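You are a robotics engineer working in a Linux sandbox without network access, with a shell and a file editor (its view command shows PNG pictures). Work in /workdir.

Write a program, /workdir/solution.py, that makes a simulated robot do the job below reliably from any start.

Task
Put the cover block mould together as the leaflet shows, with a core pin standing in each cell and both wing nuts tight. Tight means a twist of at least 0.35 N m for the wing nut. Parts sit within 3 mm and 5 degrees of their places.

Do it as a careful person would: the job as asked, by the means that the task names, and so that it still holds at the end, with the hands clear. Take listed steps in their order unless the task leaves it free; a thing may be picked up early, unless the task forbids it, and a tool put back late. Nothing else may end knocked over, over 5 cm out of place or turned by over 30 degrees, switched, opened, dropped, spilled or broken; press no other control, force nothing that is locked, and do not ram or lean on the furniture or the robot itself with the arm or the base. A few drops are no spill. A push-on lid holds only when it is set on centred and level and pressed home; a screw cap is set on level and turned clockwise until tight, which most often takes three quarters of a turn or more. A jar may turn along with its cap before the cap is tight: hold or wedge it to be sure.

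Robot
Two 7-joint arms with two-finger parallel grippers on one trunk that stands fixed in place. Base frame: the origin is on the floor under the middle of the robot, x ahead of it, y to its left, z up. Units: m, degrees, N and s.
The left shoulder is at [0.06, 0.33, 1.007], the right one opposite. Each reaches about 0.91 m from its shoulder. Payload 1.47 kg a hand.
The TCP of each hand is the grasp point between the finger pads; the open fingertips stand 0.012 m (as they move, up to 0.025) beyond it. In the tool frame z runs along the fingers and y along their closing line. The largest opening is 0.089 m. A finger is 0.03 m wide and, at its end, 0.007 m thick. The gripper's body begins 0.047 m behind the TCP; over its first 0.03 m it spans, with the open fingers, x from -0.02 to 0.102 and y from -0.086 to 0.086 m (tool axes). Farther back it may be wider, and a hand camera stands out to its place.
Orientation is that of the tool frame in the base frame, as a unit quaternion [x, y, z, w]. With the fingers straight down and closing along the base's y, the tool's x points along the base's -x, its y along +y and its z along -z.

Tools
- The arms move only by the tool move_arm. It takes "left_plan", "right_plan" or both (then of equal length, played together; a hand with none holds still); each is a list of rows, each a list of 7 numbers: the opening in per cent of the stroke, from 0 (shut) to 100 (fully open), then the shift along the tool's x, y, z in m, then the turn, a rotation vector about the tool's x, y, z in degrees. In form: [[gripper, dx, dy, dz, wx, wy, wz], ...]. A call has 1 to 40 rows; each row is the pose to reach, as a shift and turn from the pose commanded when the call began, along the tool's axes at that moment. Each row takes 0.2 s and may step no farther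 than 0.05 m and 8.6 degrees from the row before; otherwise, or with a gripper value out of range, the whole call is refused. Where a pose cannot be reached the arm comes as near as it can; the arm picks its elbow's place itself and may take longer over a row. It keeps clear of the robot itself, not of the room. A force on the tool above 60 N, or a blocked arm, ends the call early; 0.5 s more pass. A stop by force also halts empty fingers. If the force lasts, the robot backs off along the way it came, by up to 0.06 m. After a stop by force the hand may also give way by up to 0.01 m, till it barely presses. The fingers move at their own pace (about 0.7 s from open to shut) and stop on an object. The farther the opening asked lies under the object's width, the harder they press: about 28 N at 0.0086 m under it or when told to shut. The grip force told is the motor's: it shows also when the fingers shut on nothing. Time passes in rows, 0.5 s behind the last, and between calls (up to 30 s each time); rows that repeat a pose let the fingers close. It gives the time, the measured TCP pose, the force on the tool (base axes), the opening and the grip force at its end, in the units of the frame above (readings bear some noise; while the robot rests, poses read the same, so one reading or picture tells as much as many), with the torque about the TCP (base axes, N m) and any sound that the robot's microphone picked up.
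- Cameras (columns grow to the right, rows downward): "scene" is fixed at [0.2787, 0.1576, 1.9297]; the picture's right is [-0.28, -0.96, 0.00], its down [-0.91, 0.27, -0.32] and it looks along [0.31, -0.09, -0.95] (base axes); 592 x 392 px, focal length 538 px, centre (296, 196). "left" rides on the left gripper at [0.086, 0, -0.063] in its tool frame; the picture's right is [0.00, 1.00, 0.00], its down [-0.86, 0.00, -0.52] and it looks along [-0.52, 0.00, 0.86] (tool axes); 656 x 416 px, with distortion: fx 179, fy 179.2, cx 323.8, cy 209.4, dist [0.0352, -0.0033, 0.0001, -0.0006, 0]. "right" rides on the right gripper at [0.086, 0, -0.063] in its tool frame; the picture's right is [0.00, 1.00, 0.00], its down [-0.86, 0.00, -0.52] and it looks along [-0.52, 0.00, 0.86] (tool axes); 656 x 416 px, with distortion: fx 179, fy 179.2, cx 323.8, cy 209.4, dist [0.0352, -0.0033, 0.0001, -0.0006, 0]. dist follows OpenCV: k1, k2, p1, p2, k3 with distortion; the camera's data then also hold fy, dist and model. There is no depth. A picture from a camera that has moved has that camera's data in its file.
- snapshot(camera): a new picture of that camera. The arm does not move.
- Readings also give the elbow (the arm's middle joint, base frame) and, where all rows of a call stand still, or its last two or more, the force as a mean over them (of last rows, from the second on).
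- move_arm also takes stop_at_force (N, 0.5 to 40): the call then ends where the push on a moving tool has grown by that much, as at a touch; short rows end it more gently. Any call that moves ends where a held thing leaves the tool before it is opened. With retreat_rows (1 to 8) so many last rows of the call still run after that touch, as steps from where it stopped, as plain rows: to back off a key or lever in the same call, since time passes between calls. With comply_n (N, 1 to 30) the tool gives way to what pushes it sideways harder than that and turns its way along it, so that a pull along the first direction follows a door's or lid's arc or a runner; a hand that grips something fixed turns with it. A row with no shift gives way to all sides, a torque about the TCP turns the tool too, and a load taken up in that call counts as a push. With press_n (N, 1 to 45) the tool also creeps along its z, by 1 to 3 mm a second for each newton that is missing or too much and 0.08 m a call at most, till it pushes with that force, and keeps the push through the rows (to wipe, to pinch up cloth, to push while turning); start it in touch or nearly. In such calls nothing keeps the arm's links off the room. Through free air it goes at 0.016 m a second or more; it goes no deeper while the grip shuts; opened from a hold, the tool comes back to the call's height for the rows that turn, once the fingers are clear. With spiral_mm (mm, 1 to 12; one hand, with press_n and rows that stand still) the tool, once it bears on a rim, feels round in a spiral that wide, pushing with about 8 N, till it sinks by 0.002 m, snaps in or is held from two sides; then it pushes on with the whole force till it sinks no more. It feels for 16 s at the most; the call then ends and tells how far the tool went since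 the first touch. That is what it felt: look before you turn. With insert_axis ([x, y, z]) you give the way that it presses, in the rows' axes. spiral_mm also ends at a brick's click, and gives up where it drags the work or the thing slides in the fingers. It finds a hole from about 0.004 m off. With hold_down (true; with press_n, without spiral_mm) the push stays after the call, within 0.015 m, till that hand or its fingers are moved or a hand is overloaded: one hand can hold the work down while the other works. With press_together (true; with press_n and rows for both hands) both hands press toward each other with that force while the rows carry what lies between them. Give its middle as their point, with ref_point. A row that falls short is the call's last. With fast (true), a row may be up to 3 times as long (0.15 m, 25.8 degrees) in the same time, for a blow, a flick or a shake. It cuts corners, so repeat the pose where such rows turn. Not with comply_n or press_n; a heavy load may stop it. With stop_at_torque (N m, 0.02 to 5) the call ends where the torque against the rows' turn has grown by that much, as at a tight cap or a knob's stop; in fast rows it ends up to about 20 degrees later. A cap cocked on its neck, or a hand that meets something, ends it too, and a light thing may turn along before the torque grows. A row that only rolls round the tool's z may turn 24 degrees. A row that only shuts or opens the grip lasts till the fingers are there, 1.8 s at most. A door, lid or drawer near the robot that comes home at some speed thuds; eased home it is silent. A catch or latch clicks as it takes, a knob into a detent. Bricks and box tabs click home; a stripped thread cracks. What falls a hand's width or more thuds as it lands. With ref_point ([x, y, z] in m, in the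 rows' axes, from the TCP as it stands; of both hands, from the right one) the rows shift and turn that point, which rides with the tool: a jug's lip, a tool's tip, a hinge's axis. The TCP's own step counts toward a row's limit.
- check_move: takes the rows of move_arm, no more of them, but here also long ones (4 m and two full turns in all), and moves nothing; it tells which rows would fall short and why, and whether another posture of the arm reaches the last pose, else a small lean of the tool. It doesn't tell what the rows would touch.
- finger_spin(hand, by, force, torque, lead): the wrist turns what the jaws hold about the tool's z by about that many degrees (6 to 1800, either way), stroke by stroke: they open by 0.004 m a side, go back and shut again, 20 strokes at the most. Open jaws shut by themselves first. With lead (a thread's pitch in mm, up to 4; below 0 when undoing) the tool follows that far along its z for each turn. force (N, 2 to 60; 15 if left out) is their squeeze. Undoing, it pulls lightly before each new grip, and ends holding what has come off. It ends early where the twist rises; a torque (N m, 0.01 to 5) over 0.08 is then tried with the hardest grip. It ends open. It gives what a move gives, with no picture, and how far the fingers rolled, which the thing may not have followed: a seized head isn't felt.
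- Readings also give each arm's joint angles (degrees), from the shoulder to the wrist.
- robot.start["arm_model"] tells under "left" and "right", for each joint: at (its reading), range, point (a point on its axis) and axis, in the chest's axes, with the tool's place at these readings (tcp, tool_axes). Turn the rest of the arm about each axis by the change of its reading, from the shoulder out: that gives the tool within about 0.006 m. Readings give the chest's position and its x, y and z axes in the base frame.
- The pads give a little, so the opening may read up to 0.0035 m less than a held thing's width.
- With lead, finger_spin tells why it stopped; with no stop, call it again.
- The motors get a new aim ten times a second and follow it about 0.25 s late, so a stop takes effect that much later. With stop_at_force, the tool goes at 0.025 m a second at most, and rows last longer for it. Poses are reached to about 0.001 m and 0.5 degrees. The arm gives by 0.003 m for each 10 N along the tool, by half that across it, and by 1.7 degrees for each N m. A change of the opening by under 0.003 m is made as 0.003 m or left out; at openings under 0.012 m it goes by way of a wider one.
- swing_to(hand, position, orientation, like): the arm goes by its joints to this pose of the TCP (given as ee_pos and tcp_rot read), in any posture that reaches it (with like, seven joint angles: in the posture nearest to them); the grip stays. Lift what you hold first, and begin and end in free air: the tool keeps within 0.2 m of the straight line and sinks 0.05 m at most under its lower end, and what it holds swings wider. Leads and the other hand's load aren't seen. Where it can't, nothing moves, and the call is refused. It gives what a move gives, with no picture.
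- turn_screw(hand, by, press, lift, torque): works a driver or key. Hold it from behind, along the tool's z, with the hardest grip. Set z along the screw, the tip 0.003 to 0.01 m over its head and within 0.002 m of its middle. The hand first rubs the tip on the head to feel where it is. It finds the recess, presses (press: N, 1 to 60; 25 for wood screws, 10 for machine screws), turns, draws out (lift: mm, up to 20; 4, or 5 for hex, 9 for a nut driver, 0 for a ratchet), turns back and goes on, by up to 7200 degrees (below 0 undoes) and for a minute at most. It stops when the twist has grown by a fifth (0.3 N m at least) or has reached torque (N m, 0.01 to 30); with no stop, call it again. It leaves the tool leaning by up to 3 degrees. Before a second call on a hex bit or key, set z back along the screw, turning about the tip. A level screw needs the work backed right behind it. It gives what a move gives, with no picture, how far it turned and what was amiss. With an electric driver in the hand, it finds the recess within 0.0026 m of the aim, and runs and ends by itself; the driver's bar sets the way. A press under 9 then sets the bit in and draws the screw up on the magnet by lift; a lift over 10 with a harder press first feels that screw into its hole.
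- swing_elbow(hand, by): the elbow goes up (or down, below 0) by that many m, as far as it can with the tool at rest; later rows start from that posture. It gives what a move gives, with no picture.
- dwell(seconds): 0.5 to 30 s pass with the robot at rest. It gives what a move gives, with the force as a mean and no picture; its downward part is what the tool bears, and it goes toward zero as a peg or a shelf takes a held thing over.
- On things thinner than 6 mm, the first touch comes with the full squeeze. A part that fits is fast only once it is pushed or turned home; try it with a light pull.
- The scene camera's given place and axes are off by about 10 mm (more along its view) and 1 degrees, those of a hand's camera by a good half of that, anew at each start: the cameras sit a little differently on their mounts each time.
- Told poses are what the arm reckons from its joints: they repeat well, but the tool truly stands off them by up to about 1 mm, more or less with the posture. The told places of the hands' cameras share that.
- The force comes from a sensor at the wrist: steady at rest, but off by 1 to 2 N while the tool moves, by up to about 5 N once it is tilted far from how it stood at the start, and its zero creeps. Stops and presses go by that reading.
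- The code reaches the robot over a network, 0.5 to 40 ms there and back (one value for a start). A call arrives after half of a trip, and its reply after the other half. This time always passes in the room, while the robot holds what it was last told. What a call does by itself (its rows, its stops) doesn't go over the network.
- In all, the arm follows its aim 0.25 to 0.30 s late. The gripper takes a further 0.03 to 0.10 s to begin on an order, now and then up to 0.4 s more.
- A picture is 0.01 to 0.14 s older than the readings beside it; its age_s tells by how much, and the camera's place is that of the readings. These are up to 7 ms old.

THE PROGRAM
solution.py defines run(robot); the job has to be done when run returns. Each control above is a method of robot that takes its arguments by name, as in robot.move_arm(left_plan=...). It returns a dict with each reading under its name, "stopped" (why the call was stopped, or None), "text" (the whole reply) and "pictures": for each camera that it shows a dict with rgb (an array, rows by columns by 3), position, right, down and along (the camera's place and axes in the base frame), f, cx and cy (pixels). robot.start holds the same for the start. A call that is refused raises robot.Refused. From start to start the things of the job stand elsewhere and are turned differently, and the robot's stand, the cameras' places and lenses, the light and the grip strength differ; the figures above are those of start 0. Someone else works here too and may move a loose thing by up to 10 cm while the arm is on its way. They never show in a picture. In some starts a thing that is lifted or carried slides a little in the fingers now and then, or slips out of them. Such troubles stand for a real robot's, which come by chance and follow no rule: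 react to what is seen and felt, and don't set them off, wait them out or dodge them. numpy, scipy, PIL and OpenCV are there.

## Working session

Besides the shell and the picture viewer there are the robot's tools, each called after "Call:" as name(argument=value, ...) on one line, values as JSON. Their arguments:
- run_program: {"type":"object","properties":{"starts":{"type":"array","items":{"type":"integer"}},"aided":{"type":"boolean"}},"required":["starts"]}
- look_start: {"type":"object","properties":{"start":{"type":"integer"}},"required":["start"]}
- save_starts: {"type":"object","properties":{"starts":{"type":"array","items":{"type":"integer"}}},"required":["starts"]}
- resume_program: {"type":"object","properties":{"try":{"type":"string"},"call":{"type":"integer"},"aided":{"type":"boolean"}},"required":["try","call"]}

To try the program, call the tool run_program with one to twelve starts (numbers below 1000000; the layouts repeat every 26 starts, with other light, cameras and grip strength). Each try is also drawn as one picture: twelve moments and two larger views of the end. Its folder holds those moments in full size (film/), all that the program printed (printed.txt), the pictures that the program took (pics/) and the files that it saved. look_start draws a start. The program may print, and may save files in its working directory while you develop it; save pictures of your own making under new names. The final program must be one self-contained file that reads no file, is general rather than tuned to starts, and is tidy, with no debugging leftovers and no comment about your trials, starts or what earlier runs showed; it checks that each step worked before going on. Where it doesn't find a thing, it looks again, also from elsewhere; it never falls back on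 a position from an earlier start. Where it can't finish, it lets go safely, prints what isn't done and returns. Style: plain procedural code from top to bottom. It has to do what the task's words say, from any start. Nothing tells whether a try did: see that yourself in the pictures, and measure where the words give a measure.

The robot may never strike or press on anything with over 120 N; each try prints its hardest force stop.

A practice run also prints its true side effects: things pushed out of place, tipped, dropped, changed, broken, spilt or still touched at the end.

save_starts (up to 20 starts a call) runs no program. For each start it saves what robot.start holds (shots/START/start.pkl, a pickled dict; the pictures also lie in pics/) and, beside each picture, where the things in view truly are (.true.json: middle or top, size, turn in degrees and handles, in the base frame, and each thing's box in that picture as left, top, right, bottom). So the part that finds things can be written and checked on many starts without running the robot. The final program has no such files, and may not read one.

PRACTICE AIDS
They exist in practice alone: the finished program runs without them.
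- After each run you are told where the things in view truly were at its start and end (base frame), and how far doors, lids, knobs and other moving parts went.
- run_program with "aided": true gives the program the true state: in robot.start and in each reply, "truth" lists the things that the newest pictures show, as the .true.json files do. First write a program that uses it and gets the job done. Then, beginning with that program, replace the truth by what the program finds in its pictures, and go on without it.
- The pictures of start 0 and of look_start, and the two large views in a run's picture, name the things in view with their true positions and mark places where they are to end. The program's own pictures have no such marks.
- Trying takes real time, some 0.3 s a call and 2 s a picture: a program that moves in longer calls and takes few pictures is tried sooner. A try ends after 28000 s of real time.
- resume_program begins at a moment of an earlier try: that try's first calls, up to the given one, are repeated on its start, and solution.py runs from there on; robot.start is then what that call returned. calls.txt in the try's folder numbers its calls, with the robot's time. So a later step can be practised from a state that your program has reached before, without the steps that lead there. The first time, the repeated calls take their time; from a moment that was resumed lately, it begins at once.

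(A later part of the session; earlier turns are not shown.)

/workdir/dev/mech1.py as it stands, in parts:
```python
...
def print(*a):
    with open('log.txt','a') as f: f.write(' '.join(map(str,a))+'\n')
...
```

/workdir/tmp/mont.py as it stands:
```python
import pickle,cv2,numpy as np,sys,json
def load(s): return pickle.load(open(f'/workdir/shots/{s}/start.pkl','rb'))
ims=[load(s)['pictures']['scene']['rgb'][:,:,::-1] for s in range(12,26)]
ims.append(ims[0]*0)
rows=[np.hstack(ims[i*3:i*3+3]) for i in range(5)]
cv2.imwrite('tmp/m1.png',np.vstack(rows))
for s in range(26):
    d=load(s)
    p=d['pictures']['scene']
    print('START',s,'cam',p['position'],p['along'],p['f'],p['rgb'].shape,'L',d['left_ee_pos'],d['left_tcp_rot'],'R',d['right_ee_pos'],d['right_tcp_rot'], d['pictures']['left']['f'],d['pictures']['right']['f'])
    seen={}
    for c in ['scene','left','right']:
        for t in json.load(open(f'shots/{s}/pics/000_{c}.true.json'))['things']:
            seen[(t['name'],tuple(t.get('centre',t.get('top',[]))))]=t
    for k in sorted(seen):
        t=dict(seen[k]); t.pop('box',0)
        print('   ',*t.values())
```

```bash
cd /workdir && cat src/p2_vision.py && cat dev/lib0.py && cat dev/geo0.py
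```

```text
# ---------------------------------------------------------------- cameras

def make_view(picture, hand, reply):
    axes = np.column_stack([picture["right"], picture["down"], picture["along"]])
    rgb = picture["rgb"].astype(np.float32)
    opponent = np.array([[0.33, 0.33, 0.33], [0.9, -0.9, 0.0], [0.5, 0.5, -1.0]], np.float32)
    view = {"hand": hand, "size": np.array(rgb.shape[1::-1]),
            "told": frame(picture["position"], Rotation.from_matrix(axes).as_rotvec(degrees=True)),
            "focal": np.array([picture["f"], picture.get("fy", picture["f"])]),
            "centre": np.array([picture["cx"], picture["cy"]]) - 0.5,
            "dist": picture.get("dist", np.zeros(5)),
            "contrast": cv2.GaussianBlur(rgb, (0, 0), 0.6) @ opponent.T,
            "log": np.log(cv2.GaussianBlur(rgb, (0, 0), 0.6) + 6.0), "gripper": []}
    if hand in HANDS:
        view["tool"] = tool_pose(hand, reply)
        view["gripper"] = [hull_planes(solid) - [0, 0, 0, 0.001]
                           for solid in gripper_solids(reply[hand + "_finger_gap"])]
    return view


def look(hand):
    return make_view(world["robot"].snapshot(camera=hand)["pictures"][hand], hand, world["reply"])


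def camera_pose(view):
    return view["told"] @ world["mount"][view["hand"]]


def project(view, points):
    """Pixels of points that are given in the camera's frame."""
    flat = points[..., :2] / np.maximum(points[..., 2:], 1e-3)
    x, y = flat[..., 0], flat[..., 1]
    k1, k2, p1, p2 = view["dist"][:4]
    r2 = np.minimum(x * x + y * y, 7.0)
    radial = 1 + k1 * r2 + k2 * r2 * r2 + 2 * np.clip(p1 * y + p2 * x, -0.01, 0.01)
    return np.stack([x * radial + p2 * r2, y * radial + p1 * r2], axis=-1) * view["focal"] + view["centre"]


def pixels_of(view, points):
    return project(view, apply(inverse(camera_pose(view)), points))


def in_picture(view, pixels, border=3):
    return ((pixels >= border) & (pixels <= view["size"] - 1 - border)).all(axis=-1)


def sample(image, pixels):
    return cv2.remap(image, np.clip(pixels, -9, 9999).astype(np.float32), None, cv2.INTER_LINEAR)


def hidden(points, eye, solids):
    """Which points the convex solids, given by their planes, hide from the eye."""
    result = np.zeros(len(points), bool)
    for planes in solids:
        at_point = points @ planes[:, :3].T + planes[:, 3] + 1e-5
        change = at_point - (planes[:, :3] @ eye + planes[:, 3])
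        crossing = at_point / np.where(change == 0, 1e-12, change)
        enter = np.where(change >= 0, crossing, 0).max(axis=1)
        leave = np.where(change < 0, crossing, 1).min(axis=1)
        result |= np.maximum(enter, 0) < np.minimum(leave, 1)
    return result


def unobstructed(view, points, things):
    """Which points of the base frame the view shows past the gripper and the given things."""
    eye = camera_pose(view)[:3, 3]
    clear = in_picture(view, pixels_of(view, points))
    if view["gripper"]:
        back = inverse(view["tool"])
        clear[clear] = ~hidden(apply(back, points[clear]), apply(back, eye), view["gripper"])
    rays = unit(points - eye)
    for thing in things:
        shape, back = world["shapes"][thing["kind"]], inverse(thing["pose"])
        near = clear & (np.linalg.norm(np.cross(rays, middle_of(thing) - eye), axis=1) < shape["radius"])
        clear[near] = ~hidden(apply(back, points[near]), apply(back, eye), shape["planes"])
    return clear


def middle_of(thing):
    return apply(thing["pose"], world["shapes"][thing["kind"]]["middle"])


def things_but(*excluded):
    return [thing for thing in world["things"]
            if thing["pose"] is not None and not any(thing is other for other in excluded)]


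# ---------------------------------------------------------------- fitting outlines

def match_edges(view, shape, in_camera, others, reach):
    """Looks up to reach pixels across each visible edge of the shape for an edge in the picture."""
    points, along, first, second = shape["edges"].transpose(1, 0, 2)
    eye = inverse(in_camera)[:3, 3]
    sight = unit(eye - points)
    facing = np.sort([(first * sight).sum(axis=1), (second * sight).sum(axis=1)], axis=0)
    bend = (first * second).sum(axis=1)
    outline = (facing[0] <= 0) & (facing[1] > 0)
    keep = outline | ((facing[0] > 0.25) & ((bend < 0.5) | (bend > 0.99999)))
    keep[keep] = ~hidden(points[keep], eye, shape["planes"])
    keep[keep] = unobstructed(view, apply(camera_pose(view) @ in_camera, points[keep]), others)
    if keep.sum() < 4:
        return None
    points = points[keep]
    pixels = project(view, apply(in_camera, points))
    tangent = unit(project(view, apply(in_camera, points + 1e-4 * along[keep])) - pixels)
    normal = tangent[:, ::-1] * [1, -1]
    steps = np.arange(-reach - 1.5, reach + 1.6, 0.5)
    across = pixels[:, None] + steps[:, None] * normal[:, None]
    profile = np.mean([sample(view["contrast"], across + k * tangent[:, None]) for k in (-1, 0, 1)], axis=0)
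    slope = np.linalg.norm(profile[:, 3:] - profile[:, :-3], axis=2)
    inside = in_picture(view, across, 1)
    slope *= inside[:, 3:] & inside[:, :-3]
    before, here, after = slope[:, :-2], slope[:, 1:-1], slope[:, 2:]
    offsets = steps[1:-4] + 0.75
    merit = np.sqrt(here) * np.exp(-0.7 * (offsets / reach) ** 2) * ((here >= before) & (here > after))
    best = np.arange(len(points)), merit.argmax(axis=1)
    curve = np.minimum(before[best] - 2 * here[best] + after[best], -1e-6)
    offset = offsets[best[1]] + np.clip(0.25 * (before[best] - after[best]) / curve, -0.25, 0.25)
    strength = here[best] * (merit[best] > 0)
    return {"view": view, "points": points, "normal": normal, "target": pixels + offset[:, None] * normal,
            "weight": strength ** 2 / (strength ** 2 + 6.0 ** 2), "outline": outline[keep]}


def fit_edges(kind, views, place, spread, others, reaches):
    """Adjusts parameters until the shape's edges lie on those of the pictures.

    place(parameters, view) is the shape's pose in that camera, and spread is how far each
    parameter is expected to lie from zero. Also returns the share of the outline that was found.
    """
    spread = np.asarray(spread, float)
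    x = np.zeros(len(spread))
    for reach in reaches:
        matches = [match_edges(view, world["shapes"][kind], place(x * spread, view), others, reach)
                   for view in views]
        matches = [match for match in matches if match]
        if not matches:
            return x * spread, 0.0
        strength = np.concatenate([match["weight"] for match in matches])
        error = edge_errors(matches, place, x * spread)
        slopes = np.column_stack([(edge_errors(matches, place, (x + 0.01 * step) * spread) - error) / 0.01
                                  for step in np.eye(len(x))])
        change = np.zeros(len(x))
        for tolerance in np.array([1.0, 0.6, 0.4, 0.25, 0.25, 0.25]) * reach:
            weight = strength / (1 + ((error + slopes @ change) / tolerance) ** 2) / reach
            weighted = slopes.T * weight
            change = np.linalg.solve(weighted @ slopes + np.eye(len(x)), -weighted @ error - x)
        x += change
    outline = np.concatenate([match["outline"] for match in matches])
    found = (np.abs(error + slopes @ change) < 0.9) & (strength > 0.4)
    return x * spread, (found & outline).sum() / max(outline.sum(), 12)


def edge_errors(matches, place, parameters):
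    return np.concatenate([((project(m["view"], apply(place(parameters, m["view"]), m["points"])) - m["target"])
                            * m["normal"]).sum(axis=1) for m in matches])


def fit_pose(kind, pose, views, others, spread, reaches=(5, 3, 2, 2), axes=np.eye(3)):
    """Refines a pose; spread is its doubt along (m) and about (degrees) the given axes."""
    middle = frame(world["shapes"][kind]["middle"])
    centred, back = pose @ middle, inverse(middle)

    def adjusted(x):
        return moved(centred, axes @ x[:3], axes @ x[3:]) @ back

    x, support = fit_edges(kind, views, lambda x, view: inverse(camera_pose(view)) @ adjusted(x),
                           spread, others, reaches)
    return adjusted(x), support

import numpy as np, pickle, time, cv2
from scipy.spatial.transform import Rotation as Rot
S={}
def wrap(a): return (a+180.)%360.-180.
def tool_rot(heading, lean=(0,0)):
    return Rot.from_rotvec([lean[0],lean[1],0],degrees=True)*Rot.from_euler('z',heading,degrees=True)*Rot.from_quat([1,0,0,0])
def shoulder(h): return np.array([0.06,0.33 if h=='left' else -0.33,1.007])
def azim(h,p):
    d=np.array(p)[:2]-shoulder(h)[:2]; return np.degrees(np.arctan2(d[1],d[0]))
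def pose(h):
    r=S['r']; return np.array(r[h+'_ee_pos']),Rot.from_quat(r[h+'_tcp_rot'])
def split(R):
    z=R.apply([0,0,1]); ax=np.cross([0,0,-1],z); s=np.linalg.norm(ax)
    lean=ax/max(s,1e-9)*np.degrees(np.arctan2(s,-z[2]))
    x=(Rot.from_rotvec(-lean,degrees=True)*R).apply([1,0,0])
    return np.degrees(np.arctan2(x[1],x[0])),lean[:2]
def lean_to(direction,deg):
    "fingers point toward direction by deg"
    a=np.radians(direction); return (deg*np.sin(a),-deg*np.cos(a))
def call(name,**kw):
    t=time.time()
    r=getattr(S['robot'],name)(**kw)
    if 'time_s' in r: S['r']=r
    return r
def rows_for(h,poses,g):
    p0,R0=pose(h)
    return [[float(g),*map(float,R0.inv().apply(p-p0)),*map(float,(R0.inv()*R).as_rotvec(degrees=True))] for p,R in poses]
def show(h,tag,p=None,R=None):
    r=S['r']; p1,R1=pose(h)
    e='' if p is None else f"err {np.round((p1-p)*1000,1)} {np.round((R1*R.inv()).as_rotvec(degrees=True),1)}"
    print(tag,h,p1,e,r['stopped'],'F',r[h+'_force'],'M',r[h+'_moment'],'gap',r[h+'_finger_gap'],r[h+'_gripper_force'],'j',np.round(r[h+'_joint angles']).astype(int),'t',r['time_s'])
def go(h,p,heading,lean=(0,0),g=None,step=0.04,still=1,**kw):
    if g is None: g=S.get('g'+h,100)
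    S['g'+h]=g
    p=np.array(p,float); lean=np.array(lean,float)
    p0,R0=pose(h); h0,l0=split(R0)
    j7=S['r'][h+'_joint angles'][6]
    c0=azim(h,p0)+(j7 if h=='left' else -j7); h0=c0+wrap(h0-c0)
    c1=azim(h,p); h1=c1+wrap(heading-c1)
    if abs(h0+wrap(heading-h0)-c1)<190: h1=h0+wrap(heading-h0)
    n=int(max(1,np.ceil(np.linalg.norm(p-p0)/step),np.ceil((abs(h1-h0)+np.linalg.norm(lean-l0))/8)))
    path=[(p0+(p-p0)*k/n,tool_rot(h0+(h1-h0)*k/n,l0+(lean-l0)*k/n)) for k in range(1,n+1)]
    path+=[path[-1]]*still
    m=20 if abs(h1-h0)>150 else 40
    for i in range(0,len(path),m):
        r=call('move_arm',**{h+'_plan':rows_for(h,path[i:i+m],g)},**kw)
        if r['stopped']: break
    show(h,'go',p,tool_rot(heading,lean))
    return r
SH=[]
def snap(c,tag=''):
    r=S['robot'].snapshot(camera=c)
    v=dict(r['pictures'][c]); v.update(tag=tag,hand=c,truth=r.get('truth'))
    if c!='scene':
        v.update(tcp=S['r'][c+'_ee_pos'],quat=S['r'][c+'_tcp_rot'],gap=S['r'][c+'_finger_gap'],joints=S['r'][c+'_joint angles'])
    SH.append(v)
    return v
def dump():
    pickle.dump(SH,open('shots.pkl','wb'))
def things(name):
    return [t for t in S['robot'].start['truth'] if t['name']==name]
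_log=[]
def print(*a):
    with open('log.txt','a') as f: f.write(' '.join(map(str,a))+'\n')
Z=np.array([0,0,1.])
def tip(gap): return np.sqrt(0.055**2-(gap/2-0.0089)**2)-0.030
def pct(gap): return min(100,gap/0.0887*100)
def rel(h,d=(0,0,0),g=None,n=1,still=0,tag='rel',**kw):
    if g is None: g=S.get('g'+h,100)
    S['g'+h]=g
    p0,R0=pose(h); e=R0.inv().apply(np.array(d,float))
    rows=[[float(g),*map(float,e*k/n),0,0,0] for k in range(1,n+1)]
    r=call('move_arm',**{h+'_plan':rows+[rows[-1]]*still},**kw); show(h,tag)
    extra={k:v for k,v in r.items() if not k.startswith(('left','right','chest')) and k not in('text','stopped','time_s','truth','pictures')}
    if extra: print('   ',extra)
    return r
def true_near(v,name,p):
    return min([t for t in v['truth'] if t['name']==name],key=lambda t:np.linalg.norm(np.subtract(t['centre'],p)))
import numpy as np, cv2, pickle
from scipy.spatial.transform import Rotation as Rot
from scipy.optimize import least_squares
def frame(p=(0,0,0),w=(0,0,0)):
    T=np.eye(4); T[:3,:3]=Rot.from_rotvec(w).as_matrix(); T[:3,3]=p; return T
def told(v):
    T=np.eye(4); T[:3,:3]=Rot.from_matrix(np.column_stack([v['right'],v['down'],v['along']])).as_matrix(); T[:3,3]=v['position']; return T
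def proj(v,C,P):
    q=(P-C[:3,3])@C[:3,:3]; z=np.maximum(q[...,2],1e-4); x=q[...,0]/z; y=q[...,1]/z
    k1,k2,p1,p2,_=v.get('dist',np.zeros(5)); r2=np.minimum(x*x+y*y,7); k=1+k1*r2+k2*r2*r2
    return np.stack([v['f']*(x*k+2*p1*x*y+p2*(r2+2*x*x))+v['cx'],v.get('fy',v['f'])*(y*k+p1*(r2+2*y*y)+2*p2*x*y)+v['cy']],-1)
def ap(T,P): return P@T[:3,:3].T+T[:3,3]
def ortho(v,C,T,xr,yr,res,interp=cv2.INTER_CUBIC):
    X,Y=np.meshgrid(np.arange(xr[0],xr[1],res),np.arange(yr[1],yr[0],-res))
    px=proj(v,C,ap(T,np.stack([X,Y,0*X],-1))).astype(np.float32)
    return cv2.remap(v['rgb'],px[...,0],px[...,1],interp)[:,:,::-1].copy()
def grid(im,xr,yr,res,step=0.01):
    im=im.copy()
    for x in np.arange(np.ceil(xr[0]/step)*step,xr[1],step):
        c=int(round((x-xr[0])/res)); im[::6,min(c,im.shape[1]-1)]=(0,255,255); cv2.putText(im,str(int(round(x*1000))),(c+1,10),0,0.35,(255,255,255))
    for y in np.arange(np.ceil(yr[0]/step)*step,yr[1],step):
        c=int(round((yr[1]-y)/res)); im[min(c,im.shape[0]-1),::6]=(0,255,255); cv2.putText(im,str(int(round(y*1000))),(0,c-1),0,0.35,(255,255,255))
    return im
def rect(x0,x1,y0,y1,n=24):
    t=np.linspace(.06,.94,n); o=np.ones(n); z=0*o
    P=np.vstack([np.c_[x0+(x1-x0)*t,y0*o,z],np.c_[x0+(x1-x0)*t,y1*o,z],np.c_[x0*o,y0+(y1-y0)*t,z],np.c_[x1*o,y0+(y1-y0)*t,z]])
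    N=np.repeat([[0,-1,0],[0,1,0],[-1,0,0],[1,0,0]],n,0).astype(float)
    return P,N
def plate_pts(d,campos):
    L,W,H,lx,ly0,ly1=d
    P,N=rect(-L/2,L/2,-W/2,W/2); ok=((campos-P)*N).sum(1)<0
    Q,M=rect(-lx,lx,ly0,ly1,10)
    return np.vstack([P,Q]),np.vstack([N,M]),np.r_[ok,np.ones(len(Q),bool)]
def calib(V,B,a,s,pp=0):
    x=np.r_[np.zeros(6),B[0],B[1],B[2],np.radians(a),np.array([0.30,0.14,0.014,0.055,-0.067,-0.053])*s]
    def pts(x,v):
        T=frame(x[6:9],(0,0,x[9])); C=told(v)@frame(x[:3],x[3:6])
        P,N,ok=plate_pts(x[10:16],ap(np.linalg.inv(T),C[:3,3]))
        px=proj(v,C,ap(T,P))+pp; t=proj(v,C,ap(T,P+1e-4*np.cross(N,[0,0,1])))+pp-px
        n=np.c_[t[:,1],-t[:,0]]; n/=np.linalg.norm(n,axis=1)[:,None]
        return px,n,ok
    x0=x.copy()
    for R in [14,14,10,10,7,7,5,4,3,2,2,2,1.5,1.5]:
        M=[]
        for v in V:
            px,n,ok=pts(x,v); im=np.sqrt(v['rgb'].astype(np.float32)) if R>4 else v['rgb'].astype(np.float32)
            ts=np.arange(-R-1,R+1.01,0.25); g=(px[:,None]+ts[None,:,None]*n[:,None]).astype(np.float32)
            pr=cv2.remap(cv2.GaussianBlur(im,(0,0),0.7),g[...,0],g[...,1],cv2.INTER_CUBIC)
            e=np.linalg.norm(pr[:,8:]-pr[:,:-8],axis=2); k=e.argmax(1)
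            ok=ok&(px[:,0]>5)&(px[:,0]<650)&(px[:,1]>5)&(px[:,1]<240)&(k>0)&(k<e.shape[1]-1)
            kk=np.clip(k,2,e.shape[1]-3); i=np.arange(len(k)); a_,b_,c_=e[i,kk-2],e[i,kk],e[i,kk+2]; d=np.clip(0.25*(a_-c_)/(a_-2*b_+c_-1e-6),-.3,.3)
            M.append((px+(ts[4:-4][kk]+d)[:,None]*n,n,ok))
        f=lambda x:np.concatenate([((pts(x,v)[0]-m)*n).sum(1)[ok] for v,(m,n,ok) in zip(V,M)]+[x[:3]/0.01,x[3:6]/0.02,[(x[12]-0.014)/0.001],(x-x0)[10:]*(1e3 if R>2 else 1)]+([(x-x0)[10:]*1e3]*200 if R>2 else []))
        r=least_squares(f,x,loss='cauchy',f_scale=R/6,x_scale=0.01,max_nfev=15); x=r.x
    print('n',len(r.fun),'mad',np.median(abs(r.fun)).round(3),'mount',np.round(x[:3]*1000,2),np.round(np.degrees(x[3:6]),2),'plate',np.round(x[6:9],4),np.degrees(x[9]).round(2),'dims/s',np.round(x[10:]/s*1000,2))
    return x
```

View /workdir/start0/pics/000_scene.png

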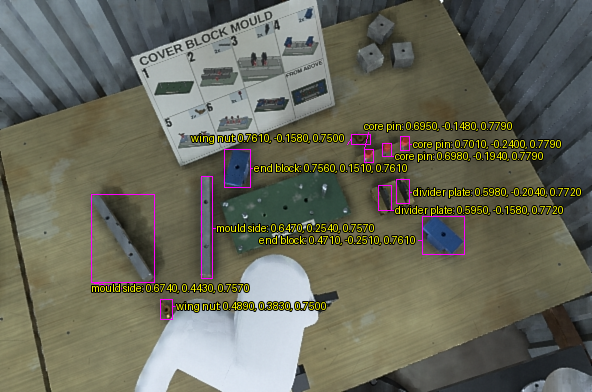

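```bash
cd /workdir && cat dev/mech1.py | sed -n 1,200p | tail -n 70; cat dev/pk.py dev/mont.py; head -c 3000 tmp/truth.txt; python3 dev/pk.py 005_start13 tmp/a.png 3 1 -
```

```text
def rel(h,d=(0,0,0),g=None,n=1,still=0,tag='rel',**kw):
    if g is None: g=S.get('g'+h,100)
    S['g'+h]=g
    p0,R0=pose(h); e=R0.inv().apply(np.array(d,float))
    rows=[[float(g),*map(float,e*k/n),0,0,0] for k in range(1,n+1)]
    r=call('move_arm',**{h+'_plan':rows+[rows[-1]]*still},**kw); show(h,tag)
    extra={k:v for k,v in r.items() if not k.startswith(('left','right','chest')) and k not in('text','stopped','time_s','truth','pictures')}
    if extra: print('   ',extra)
    return r
def true_near(v,name,p):
    return min([t for t in v['truth'] if t['name']==name],key=lambda t:np.linalg.norm(np.subtract(t['centre'],p)))
def run(robot):
    S['robot']=robot; S['r']=robot.start
    try: main(robot)
    finally: dump()
def main(robot):
    s=1.036; zt=0.739; B=np.array([0.632,-0.0313,0.7556]); a=-93.7
    u=np.array([np.cos(np.radians(a)),np.sin(np.radians(a)),0]); v=np.array([-u[1],u[0],0])
    def pick(h,name,near,dyaw,w,depth):
        t=true_near(robot.start,name,near)
        for k in range(2):
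            c=np.array(t['centre']); top=t['foot_top_z'][1]
            go(h,[c[0],c[1],top+(0.1 if k==0 else 0.05)],t['yaw']+dyaw,g=pct(w+0.02),still=2)
            t=true_near(snap(h,'pre '+name),name,c)
        c=np.array(t['centre']); go(h,[c[0],c[1],top+0.05],t['yaw']+dyaw)
        p=np.array([c[0],c[1],top-depth+tip(w)])
        go(h,p,t['yaw']+dyaw,step=0.02,still=2)
        rel(h,g=0,tag='grip'); rel(h,still=2)
        off=pose(h)[0][2]-t['foot_top_z'][0]
        go(h,p+0.10*Z,t['yaw']+dyaw,step=0.025,still=3)
        print('   held',true_near(snap(h,'held '+name),name,pose(h)[0]))
        return off
    def place(h,name,P,yaw,dyaw,off,entry,w,release=True):
        go(h,P+(off+0.09)*Z,yaw+dyaw,still=2)
        p=P+(off+entry+0.004)*Z
        go(h,p,yaw+dyaw,step=0.02,still=3)
        t=true_near(snap(h,'over '+name),name,pose(h)[0]); print('   over',t,np.round(np.array(t['centre'])-P,4))
        p=pose(h)[0]-np.r_[np.array(t['centre'])[:2]-P[:2],0]
        go(h,p,yaw+dyaw,still=3)
        r=rel(h,-(entry+0.008)*Z,n=int((entry+0.008)/0.003)+1,stop_at_force=8,tag='down')
        print('   left to go',pose(h)[0][2]-P[2]-off)
        if pose(h)[0][2]-P[2]-off>0.002:
            r=rel(h,still=3,press_n=12,spiral_mm=3,tag='spiral'); print(r['text'].split('chest axes')[1])
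            print('   left to go',pose(h)[0][2]-P[2]-off)
        if release:
            rel(h,g=pct(w+0.012),tag='open')
            rel(h,0.09*Z,n=4)
            t=true_near(snap(h,'set '+name),name,P); print('   set',t,np.round(np.array(t['centre'])-P,4))
    go('right',[0.33,-0.38,1.02],90)
    go('left',[0.5,0.2,0.95],-90)
    for k in range(3): rel('left',still=3,tag='zero')
    for k in range(4): rel('left',(0.0003,0,0),still=3,tag='0.3mm')
    for k in range(3): rel('left',(0,0,-0.005),still=3,tag='z5mm')
    off=pick('left','mould side',[0.557,0.16,0.76],0,0.022*s,0.026)
    place('left','mould side',B-0.036*s*v,a,0,off,0.012*s,0.022*s)
    off=pick('left','mould side',[0.695,0.247,0.76],0,0.022*s,0.026)
    place('left','mould side',B+0.036*s*v,a+180,0,off,0.012*s,0.022*s)
    go('left',[0.4,0.38,1.02],-90)
    for k,y in [(-1,-0.246),(1,-0.298)]:
        off=pick('right','divider plate',[0.557,y,0.777],90,0.006*s,0.020)
        place('right','divider plate',B+k*0.028*s*u,a,90,off,0.040*s,0.006*s)
    off=pick('right','end block',[0.532,-0.436,0.765],90,0.044*s,0.025)
    place('right','end block',B+0.103*s*u,a,90,off,0.062*s,0.044*s)
    go('right',[0.33,-0.38,1.02],90)
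    off=pick('left','end block',[0.516,0.383,0.765],90,0.044*s,0.025)
    place('left','end block',B-0.103*s*u,a,90,off,0.062*s,0.044*s)
    off=pick('left','wing nut',[0.655,0.333,0.765],90,0.051*s,0.020)
    place('left','wing nut',B-0.103*s*u+0.060*s*Z,a+180,0,off,0.002*s,0.051*s,release=False)
    print('   nut',true_near(snap('left','on stud'),'wing nut',pose('left')[0]))
    snap('scene')
import cv2,numpy as np,sys,pickle
# pk.py run out cols scale crop(x0,y0,x1,y1|-) idx...   (rotated by 180)
run,out,cols,sc,crop=sys.argv[1:6]; cols=int(cols); sc=float(sc)
V=pickle.load(open(f'/workdir/runs/{run}/shots.pkl','rb'))
if len(sys.argv)==6: print([(i,v['hand'][0],v['tag']) for i,v in enumerate(V)]); sys.exit()
ims=[]
for i in map(int,sys.argv[6:]):
    im=V[i]['rgb'][:,:,::-1]
    if V[i]['hand']!='scene': im=im[::-1,::-1]
    if crop!='-':
        x0,y0,x1,y1=map(int,crop.split(',')); im=im[y0:y1,x0:x1]
    im=cv2.resize(im.copy(),None,fx=sc,fy=sc,interpolation=cv2.INTER_CUBIC if sc>1 else cv2.INTER_AREA)
    cv2.putText(im,f"{i} {V[i]['hand']} {V[i].get('tag','')}",(3,14),0,0.5,(0,255,255),1); ims.append(im)
H=max(i.shape[0] for i in ims);W=max(i.shape[1] for i in ims)
ims=[cv2.copyMakeBorder(i,0,H-i.shape[0],0,W-i.shape[1],0) for i in ims]
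while len(ims)%cols: ims.append(ims[0]*0)
cv2.imwrite(out,np.vstack([np.hstack(ims[i:i+cols]) for i in range(0,len(ims),cols)]))
import cv2,numpy as np,sys,glob
# usage: mont.py out cols scale rot files...
out=sys.argv[1]; cols=int(sys.argv[2]); sc=float(sys.argv[3]); rot=int(sys.argv[4]); fs=sys.argv[5:]
ims=[]
for f in fs:
    im=cv2.imread(f)
    if rot: im=im[::-1,::-1].copy()
    im=cv2.resize(im,None,fx=sc,fy=sc,interpolation=cv2.INTER_CUBIC if sc>1 else cv2.INTER_AREA)
    cv2.putText(im,f.split('/')[-1][:-4],(3,14),0,0.5,(0,255,255),1)
    ims.append(im)
H=max(i.shape[0] for i in ims);W=max(i.shape[1] for i in ims)
ims=[cv2.copyMakeBorder(i,0,H-i.shape[0],0,W-i.shape[1],0) for i in ims]
while len(ims)%cols: ims.append(ims[0]*0)
cv2.imwrite(out,np.vstack([np.hstack(ims[i:i+cols]) for i in range(0,len(ims),cols)]))
START 0 cam [0.2787 0.1576 1.9297] [ 0.3099 -0.0911 -0.9464] 538.5 (392, 592, 3) L [0.3614, 0.1518, 1.1129] [-0.002, 1.0, 0.0, -0.001] R [0.2627, -0.5423, 1.0909] [0.0, 1.0, 0.0, 0.0] 179.0 179.0
    core pin [0.695, -0.148, 0.779] [0.017, 0.017, 0.07] -86.0 0 [0.744, 0.814]
    core pin [0.698, -0.194, 0.779] [0.017, 0.017, 0.07] -86.0 0 [0.744, 0.814]
    core pin [0.701, -0.24, 0.779] [0.017, 0.017, 0.07] -86.0 0 [0.744, 0.814]
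    divider plate [0.595, -0.158, 0.772] [0.006, 0.052, 0.055] -86.0 0 [0.744, 0.799]
    divider plate [0.598, -0.204, 0.772] [0.006, 0.052, 0.055] -86.0 0 [0.744, 0.799]
    end block [0.471, -0.251, 0.761] [0.041, 0.085, 0.046] -62.0 0 [0.738, 0.784]
    end block [0.756, 0.151, 0.761] [0.041, 0.085, 0.046] -119.0 0 [0.738, 0.784]
    mould side [0.647, 0.254, 0.757] [0.231, 0.02, 0.037] -13.0 0 [0.738, 0.775]
    mould side [0.674, 0.443, 0.757] [0.231, 0.02, 0.037] -160.0 0 [0.738, 0.775]
    wing nut [0.489, 0.383, 0.75] [0.047, 0.02, 0.023] 13.0 0 [0.738, 0.761]
    wing nut [0.761, -0.158, 0.75] [0.047, 0.02, 0.023] 61.0 0 [0.738, 0.761]
START 1 cam [ 0.3748 -0.0404  1.9489] [ 0.2162  0.078  -0.9732] 538.5 (392, 592, 3) L [0.3621, 0.1483, 1.0925] [0.001, 1.0, 0.0, 0.0] R [0.2652, -0.5398, 1.1133] [0.0, 1.0, 0.0, 0.0] 179.0 179.0
    core pin [0.688, -0.186, 0.781] [0.017, 0.017, 0.074] -86.0 0 [0.744, 0.818]
    core pin [0.692, -0.234, 0.781] [0.017, 0.017, 0.074] -86.0 0 [0.744, 0.818]
    core pin [0.695, -0.282, 0.781] [0.017, 0.017, 0.074] -86.0 0 [0.744, 0.818]
    divider plate [0.589, -0.196, 0.773] [0.006, 0.055, 0.058] -86.0 0 [0.744, 0.802]
    divider plate [0.592, -0.245, 0.773] [0.006, 0.055, 0.058] -86.0 0 [0.744, 0.802]
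    end block [0.466, 0.362, 0.762] [0.043, 0.089, 0.048] 133.0 0 [0.738, 0.786]
    end block [0.482, 0.075, 0.762] [0.043, 0.089, 0.048] -67.0 0 [0.738, 0.786]
    mould side [0.585, 0.212, 0.757] [0.243, 0.021, 0.039] 15.0 0 [0.738, 0.777]
    mould side [0.726, 0.312, 0.757] [0.243, 0.021, 0.039] 19.0 0 [0.738, 0.777]
    wing nut [0.646, 0.396, 0.75] [0.049, 0.021, 0.024] -155.0 0 [0.738, 0.762]
    wing nut [0.806, -0.093, 0.75] [0.049, 0.021, 0.024] -151.0 0 [0.738, 0.762]
START 2 cam [0.3644 0.1082 1.8772] [ 0.1056 -0.0612 -0.9925] 330.0 (392, 592, 3) L [0.3866, 0.5613, 1.073] [0.001, 1.0, 0.001, 0.0] R [0.4678, -0.3288, 1.0412] [0.0, 1.0, 0.0, 0.001] 179.0 179.0
    core pin [0.694, -0.215, 0.79] [0.017, 0.017, 0.071] -89.0 0 [0.755, 0.826]
    core pin [0.695, -0.261, 0.79] [0.017, 0.017, 0.071] -89.0 0 [0.755, 0.826]
    core pin [0.696, -0.308, 0.79] [0.017, 0.017, 0.071] -89.0 0 [0.755, 0.826]
    divider plate [0.594, -0.22, 0.783] [0.006, 0.053, 0.056] -89.0 0 [0.755, 0.811]
    divider plate [0.595, -0.267, 0.783] [0.006, 0.053, 0.056] -89.0 0 [0.755, 0.811]
    end block [0.436, -0.243, 0.772] [0.041, 0.086, 0.046] 88.0 0 [0.749, 0.795]
    end block [0.442, 0.362, 0.772] [0.041, 0.086, 0.046] 78.0 0 [0.749, 0.795]
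    mould side [0.702, 0.185, 0.768] [0.233, 0.02[(0, 'l', 'cal'), (1, 'l', 'cal'), (2, 'l', 'cal'), (3, 'l', 'cal'), (4, 'l', 'cal'), (5, 'l', 'cal'), (6, 'l', 'cal'), (7, 'l', 'cal'), (8, 'l', 'cal'), (9, 'l', 'cal'), (10, 'l', 'close'), (11, 'l', 'close'), (12, 'l', 'end block'), (13, 'l', 'end block'), (14, 'l', 'end block'), (15, 'l', 'mould side'), (16, 'l', 'mould side'), (17, 'l', 'mould side'), (18, 'l', 'wing nut'), (19, 'l', 'wing nut'), (20, 'l', 'wing nut'), (21, 'l', 'fing'), (22, 'l', 'fing'), (23, 'l', 'fing'), (24, 'l', 'fing'), (25, 'r', 'cal'), (26, 'r', 'cal'), (27, 'r', 'cal'), (28, 'r', 'cal'), (29, 'r', 'cal'), (30, 'r', 'cal'), (31, 'r', 'cal'), (32, 'r', 'cal'), (33, 'r', 'cal'), (34, 'r', 'cal'), (35, 'r', 'close'), (36, 'r', 'close'), (37, 'r', 'divider plate'), (38, 'r', 'divider plate'), (39, 'r', 'divider plate'), (40, 'r', 'divider plate'), (41, 'r', 'end block'), (42, 'r', 'end block'), (43, 'r', 'end block'), (44, 'r', 'wing nut'), (45, 'r', 'wing nut'), (46, 'r', 'wing nut'), (47, 'r', 'fing'), (48, 'r', 'fing'), (49, 'r', 'fing'), (50, 'r', 'fing')]
```

View /workdir/tmp/m0.png

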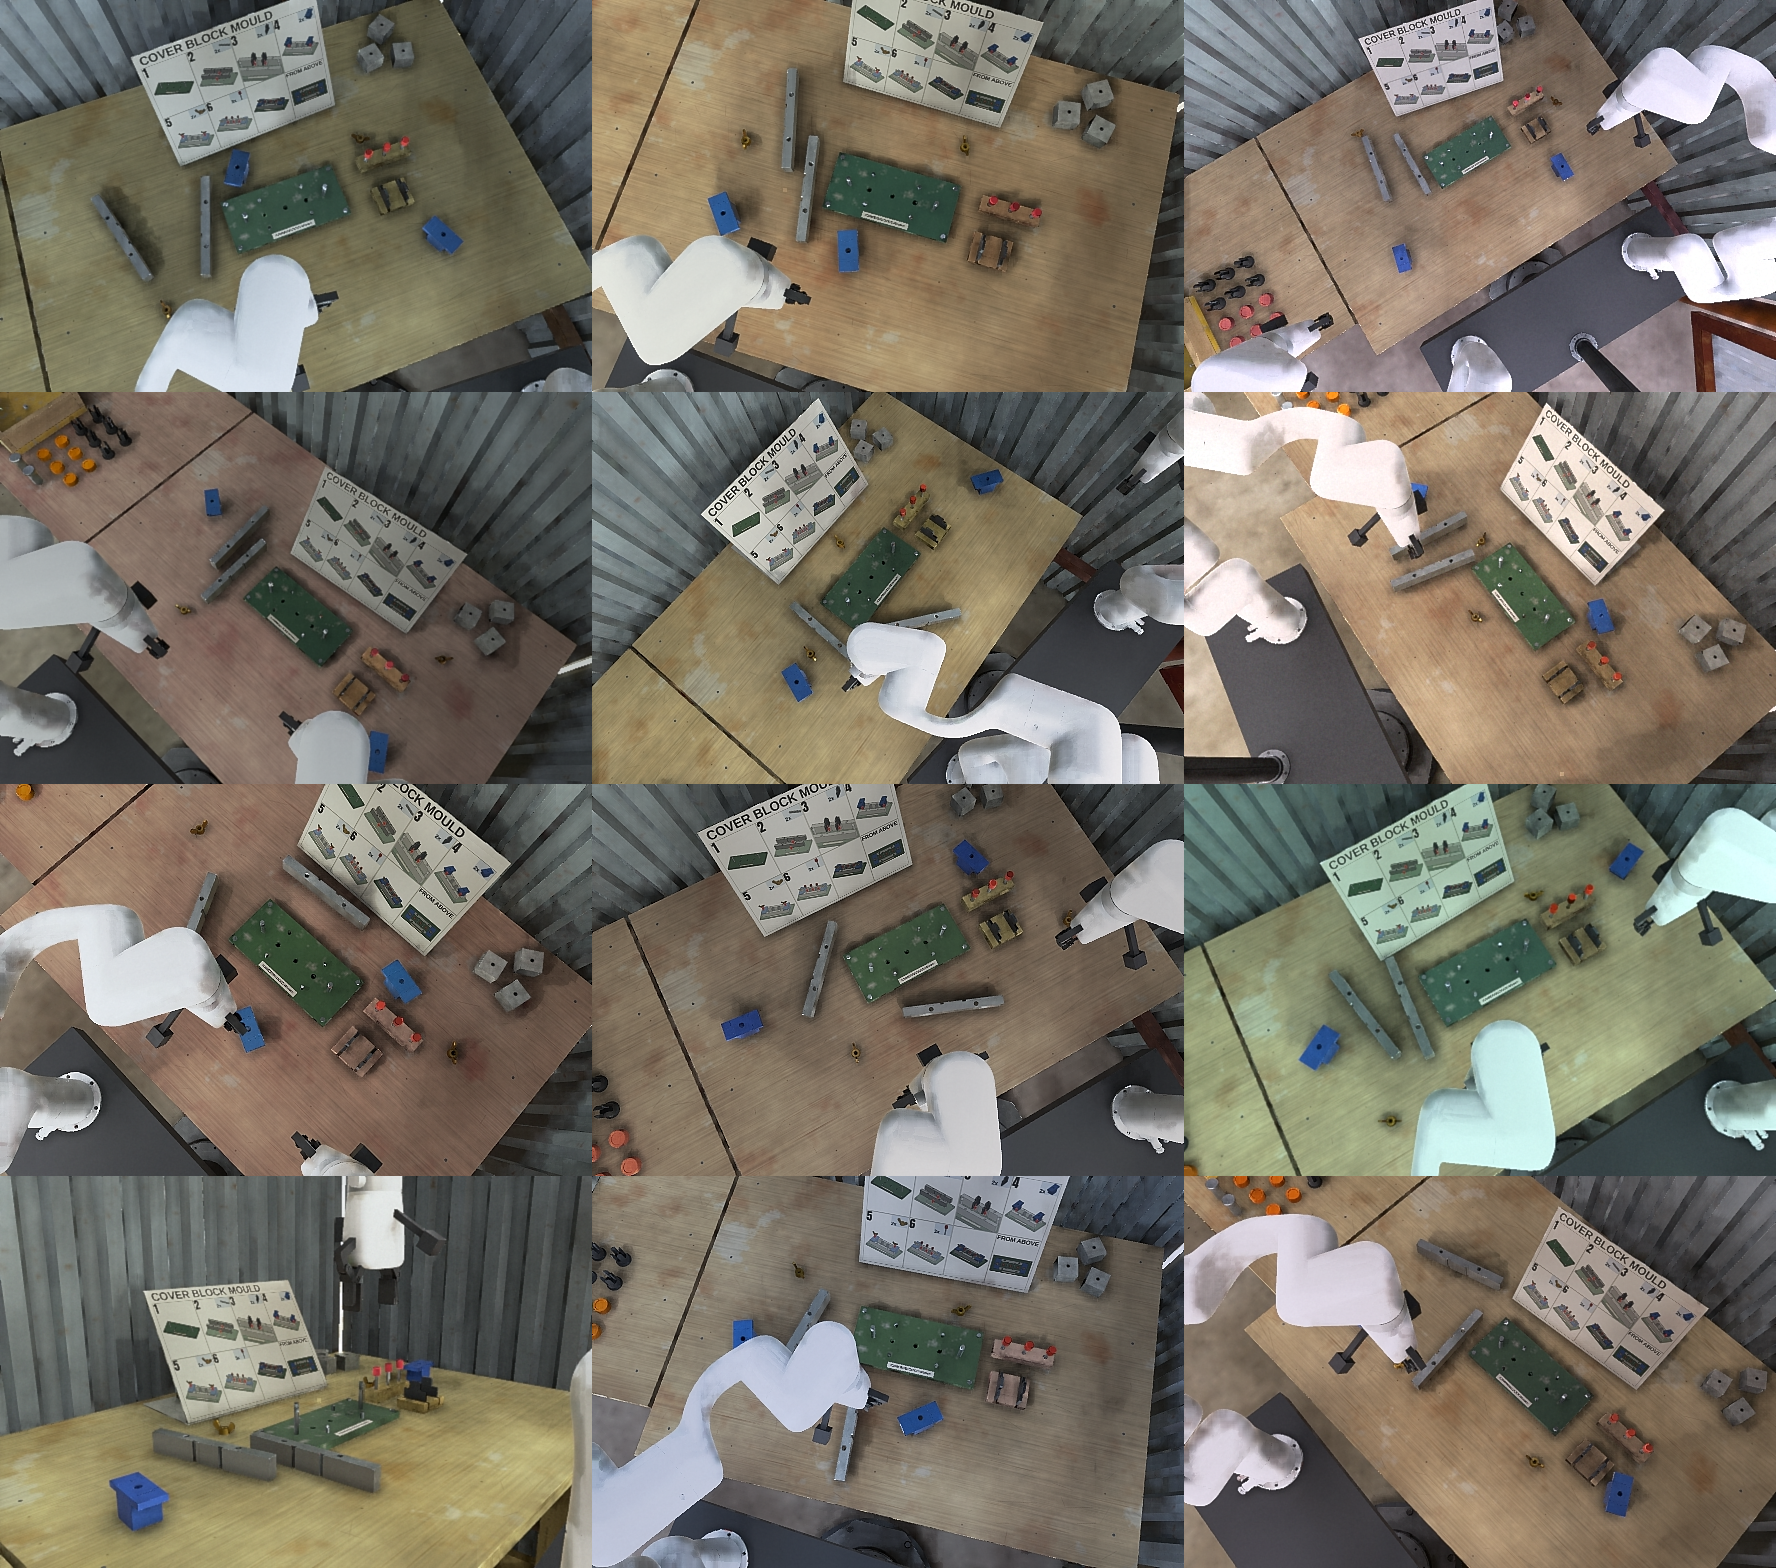

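```bash
cd /workdir && python3 dev/pk.py 005_start13 tmp/a.png 3 1 - 0 2 4 6 15 18 25 37 44
```

```text
(no output)
```

View /workdir/tmp/a.png

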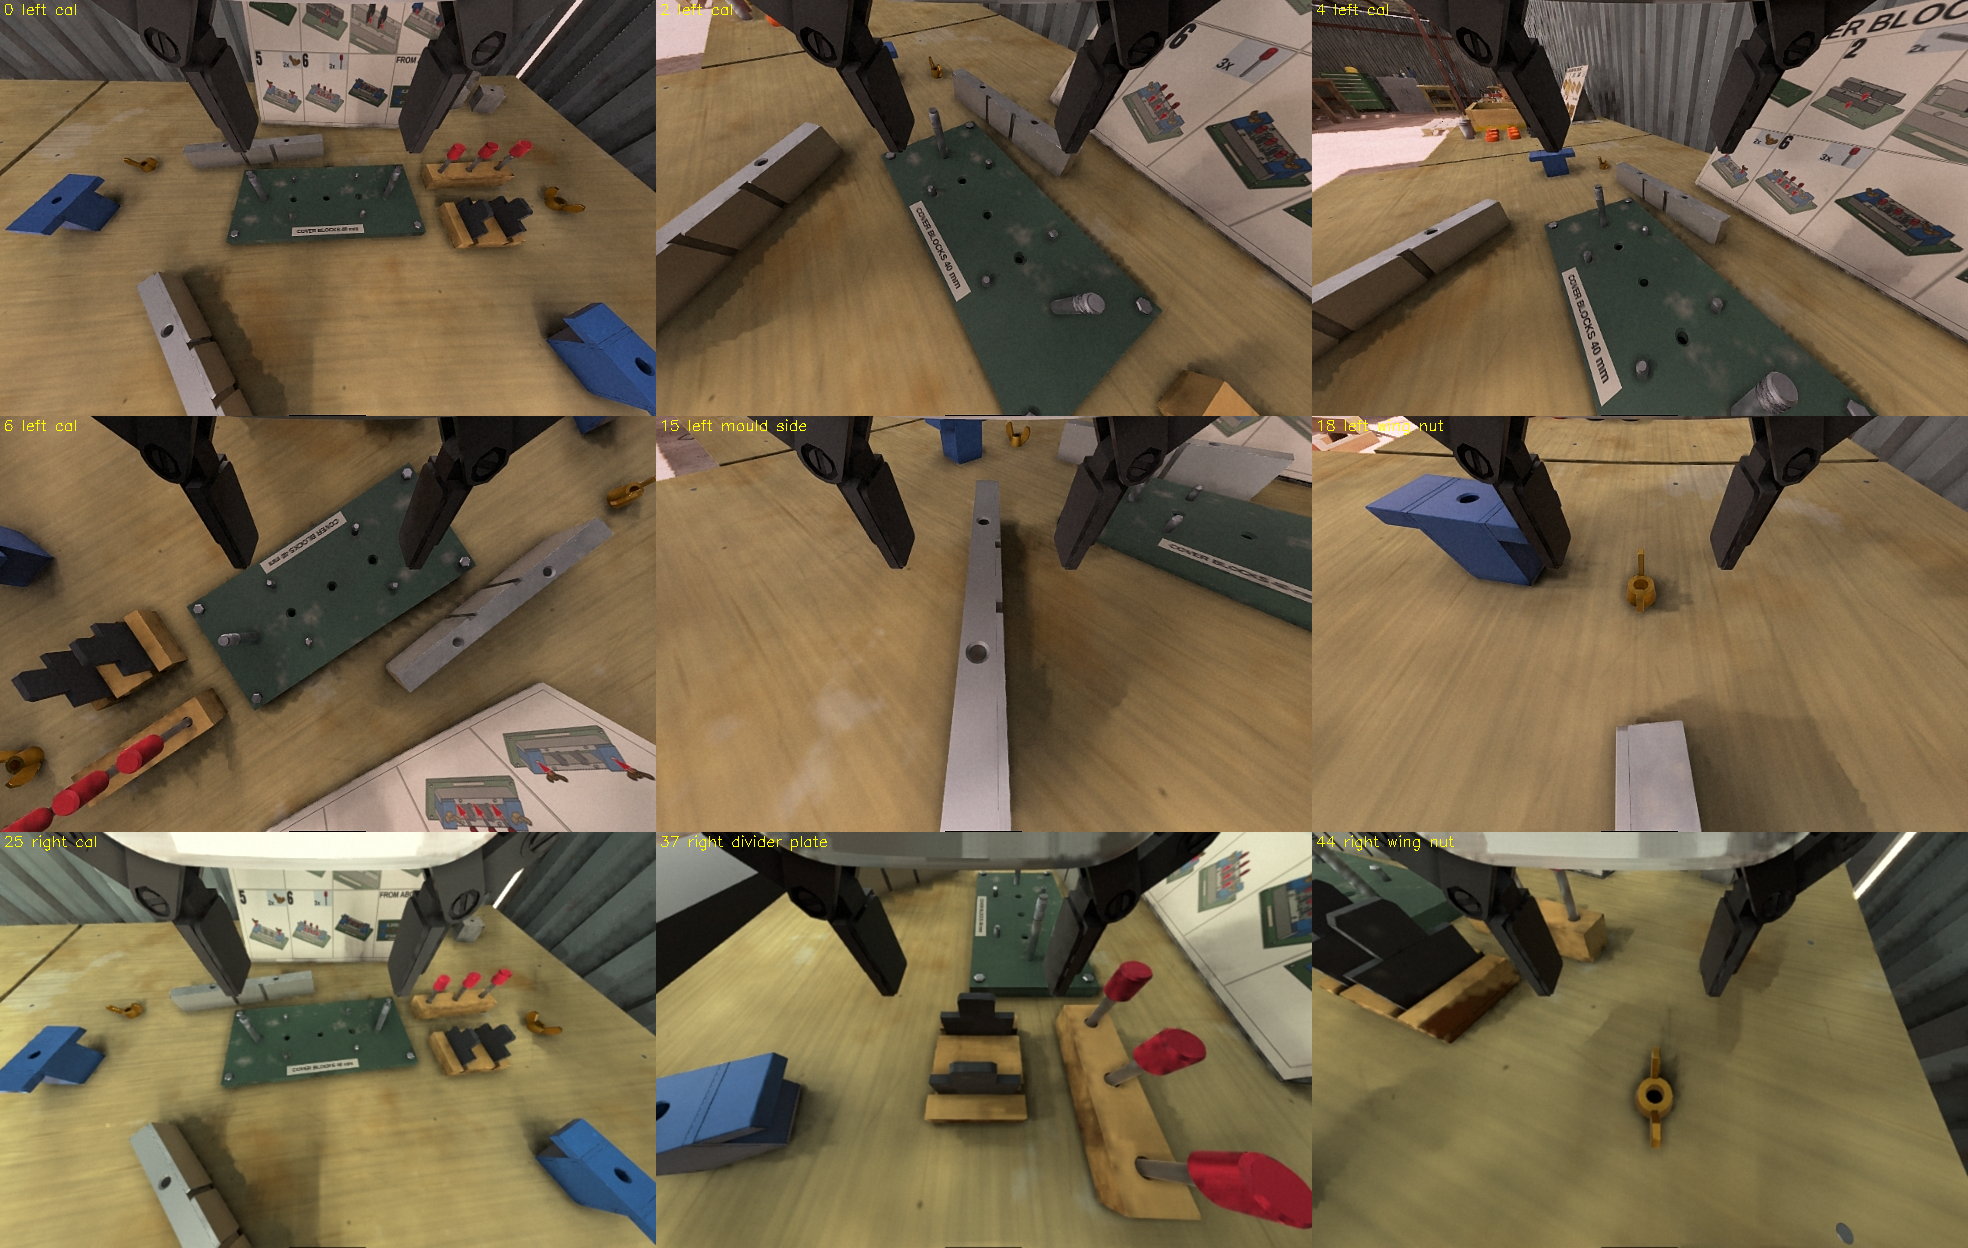

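```bash
cd /workdir && cat > tmp/t4.py <<'E'
import json,glob,numpy as np,pickle
for n in range(26):
    T={}
    for f in glob.glob(f'shots/{n}/pics/*.true.json'):
        d=json.load(open(f)); d=d if isinstance(d,list) else d.get('things',d)
        for t in d: T[(t['name'],tuple(t['centre']))]=t
    T=list(T.values())
    s=[t for t in T if t['name']=='mould side'][0]['size'][0]/0.25
    L=[t for t in T if t['name']=='leaflet']; P=[t for t in T if t['name']=='core pin']; C=[t for t in T if t['name'].startswith('concrete')]
    st=pickle.load(open(f'shots/{n}/start.pkl','rb'))
    a=np.radians(P[0]['yaw']); u=np.array([np.cos(a),np.sin(a)]); v=np.array([-u[1],u[0]])
    pc=np.mean([p['centre'][:2] for p in P],0); B=pc-0.25*s*u-0.04*v
    l=L[0]
    print(n,len(T),round(s,3),len(P),B.round(3),P[0]['yaw'],'leaf',l['size'],np.round(np.array(l['size'])/s,3),l['yaw'],l['tilt'],np.round([(l['centre'][:2]-B)@u,(l['centre'][:2]-B)@v],3),'cube',np.round(np.array(C[0]['size'])/s,3) if C else None,st['left_ee_pos'],st['right_ee_pos'])
print(st['arm_model']['left'])
E
python3 tmp/t4.py
```

```text
Traceback (most recent call last):
  File "/workdir/tmp/t4.py", line 13, in <module>
    l=L[0]
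      ~^^^
IndexError: list index out of range
```

```bash
cd /workdir && python3 - <<'E'
import json,pickle
print(open('shots/0/pics/000_scene.true.json').read()[:600])
V=pickle.load(open('runs/005_start13/shots.pkl','rb'))
print({t['name'] for v in V for t in v['truth']})
print(V[0]['truth'][0]); print({k:v for k,v in V[0].items() if k not in('rgb','truth')})
import glob
print({t['name'] for f in glob.glob('shots/*/pics/*.true.json') for t in json.load(open(f))})
E
grep -c leaflet tmp/truth.txt; grep leaflet tmp/truth.txt
```

```text
{"time_s": 0.0, "things": [{"name": "mould side", "centre": [0.647, 0.254, 0.757], "size": [0.231, 0.02, 0.037], "yaw": -13.0, "tilt": 0, "foot_top_z": [0.738, 0.775], "box": [201, 176, 212, 278]}, {"name": "divider plate", "centre": [0.595, -0.158, 0.772], "size": [0.006, 0.052, 0.055], "yaw": -86.0, "tilt": 0, "foot_top_z": [0.744, 0.799], "box": [378, 185, 391, 210]}, {"name": "end block", "centre": [0.756, 0.151, 0.761], "size": [0.041, 0.085, 0.046], "yaw": -119.0, "tilt": 0, "foot_top_z": [0.738, 0.784], "box": [224, 149, 250, 187]}, {"name": "mould side", "centre": [0.674, 0.443, 0.757]
{'bar chair', 'divider plate', 'core pin', 'leaflet', 'mould side', 'end block', 'concrete cover block', 'wing nut'}
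{'name': 'mould side', 'centre': [0.779, 0.189, 0.758], 'size': [0.259, 0.023, 0.041], 'yaw': 104.0, 'tilt': 0, 'foot_top_z': [0.738, 0.779]}
{'position': array([0.5136, 0.0221, 1.0205]), 'right': array([-0.0832,  0.9965, -0.0031]), 'down': array([0.8537, 0.0729, 0.5155]), 'along': array([ 0.514 ,  0.0403, -0.8569]), 'f': 179.0, 'cx': 323.8, 'cy': 209.4, 'fy': 179.2, 'dist': array([ 0.0352, -0.0033,  0.0001, -0.0006,  0.    ]), 'model': 'radial', 'age_s': 0.017, 'tag': 'cal', 'hand': 'left', 'tcp': [0.5975, 0.0287, 0.9577], 'quat': [-0.042, 0.999, -0.001, -0.001], 'gap': 0.0887, 'joints': [46.1, 31.5, -23.5, 78.0, 12.8, 73.1, -153.3]}
0Traceback (most recent call last):
  File "<stdin>", line 7, in <module>
TypeError: string indices must be integers, not 'str'
```

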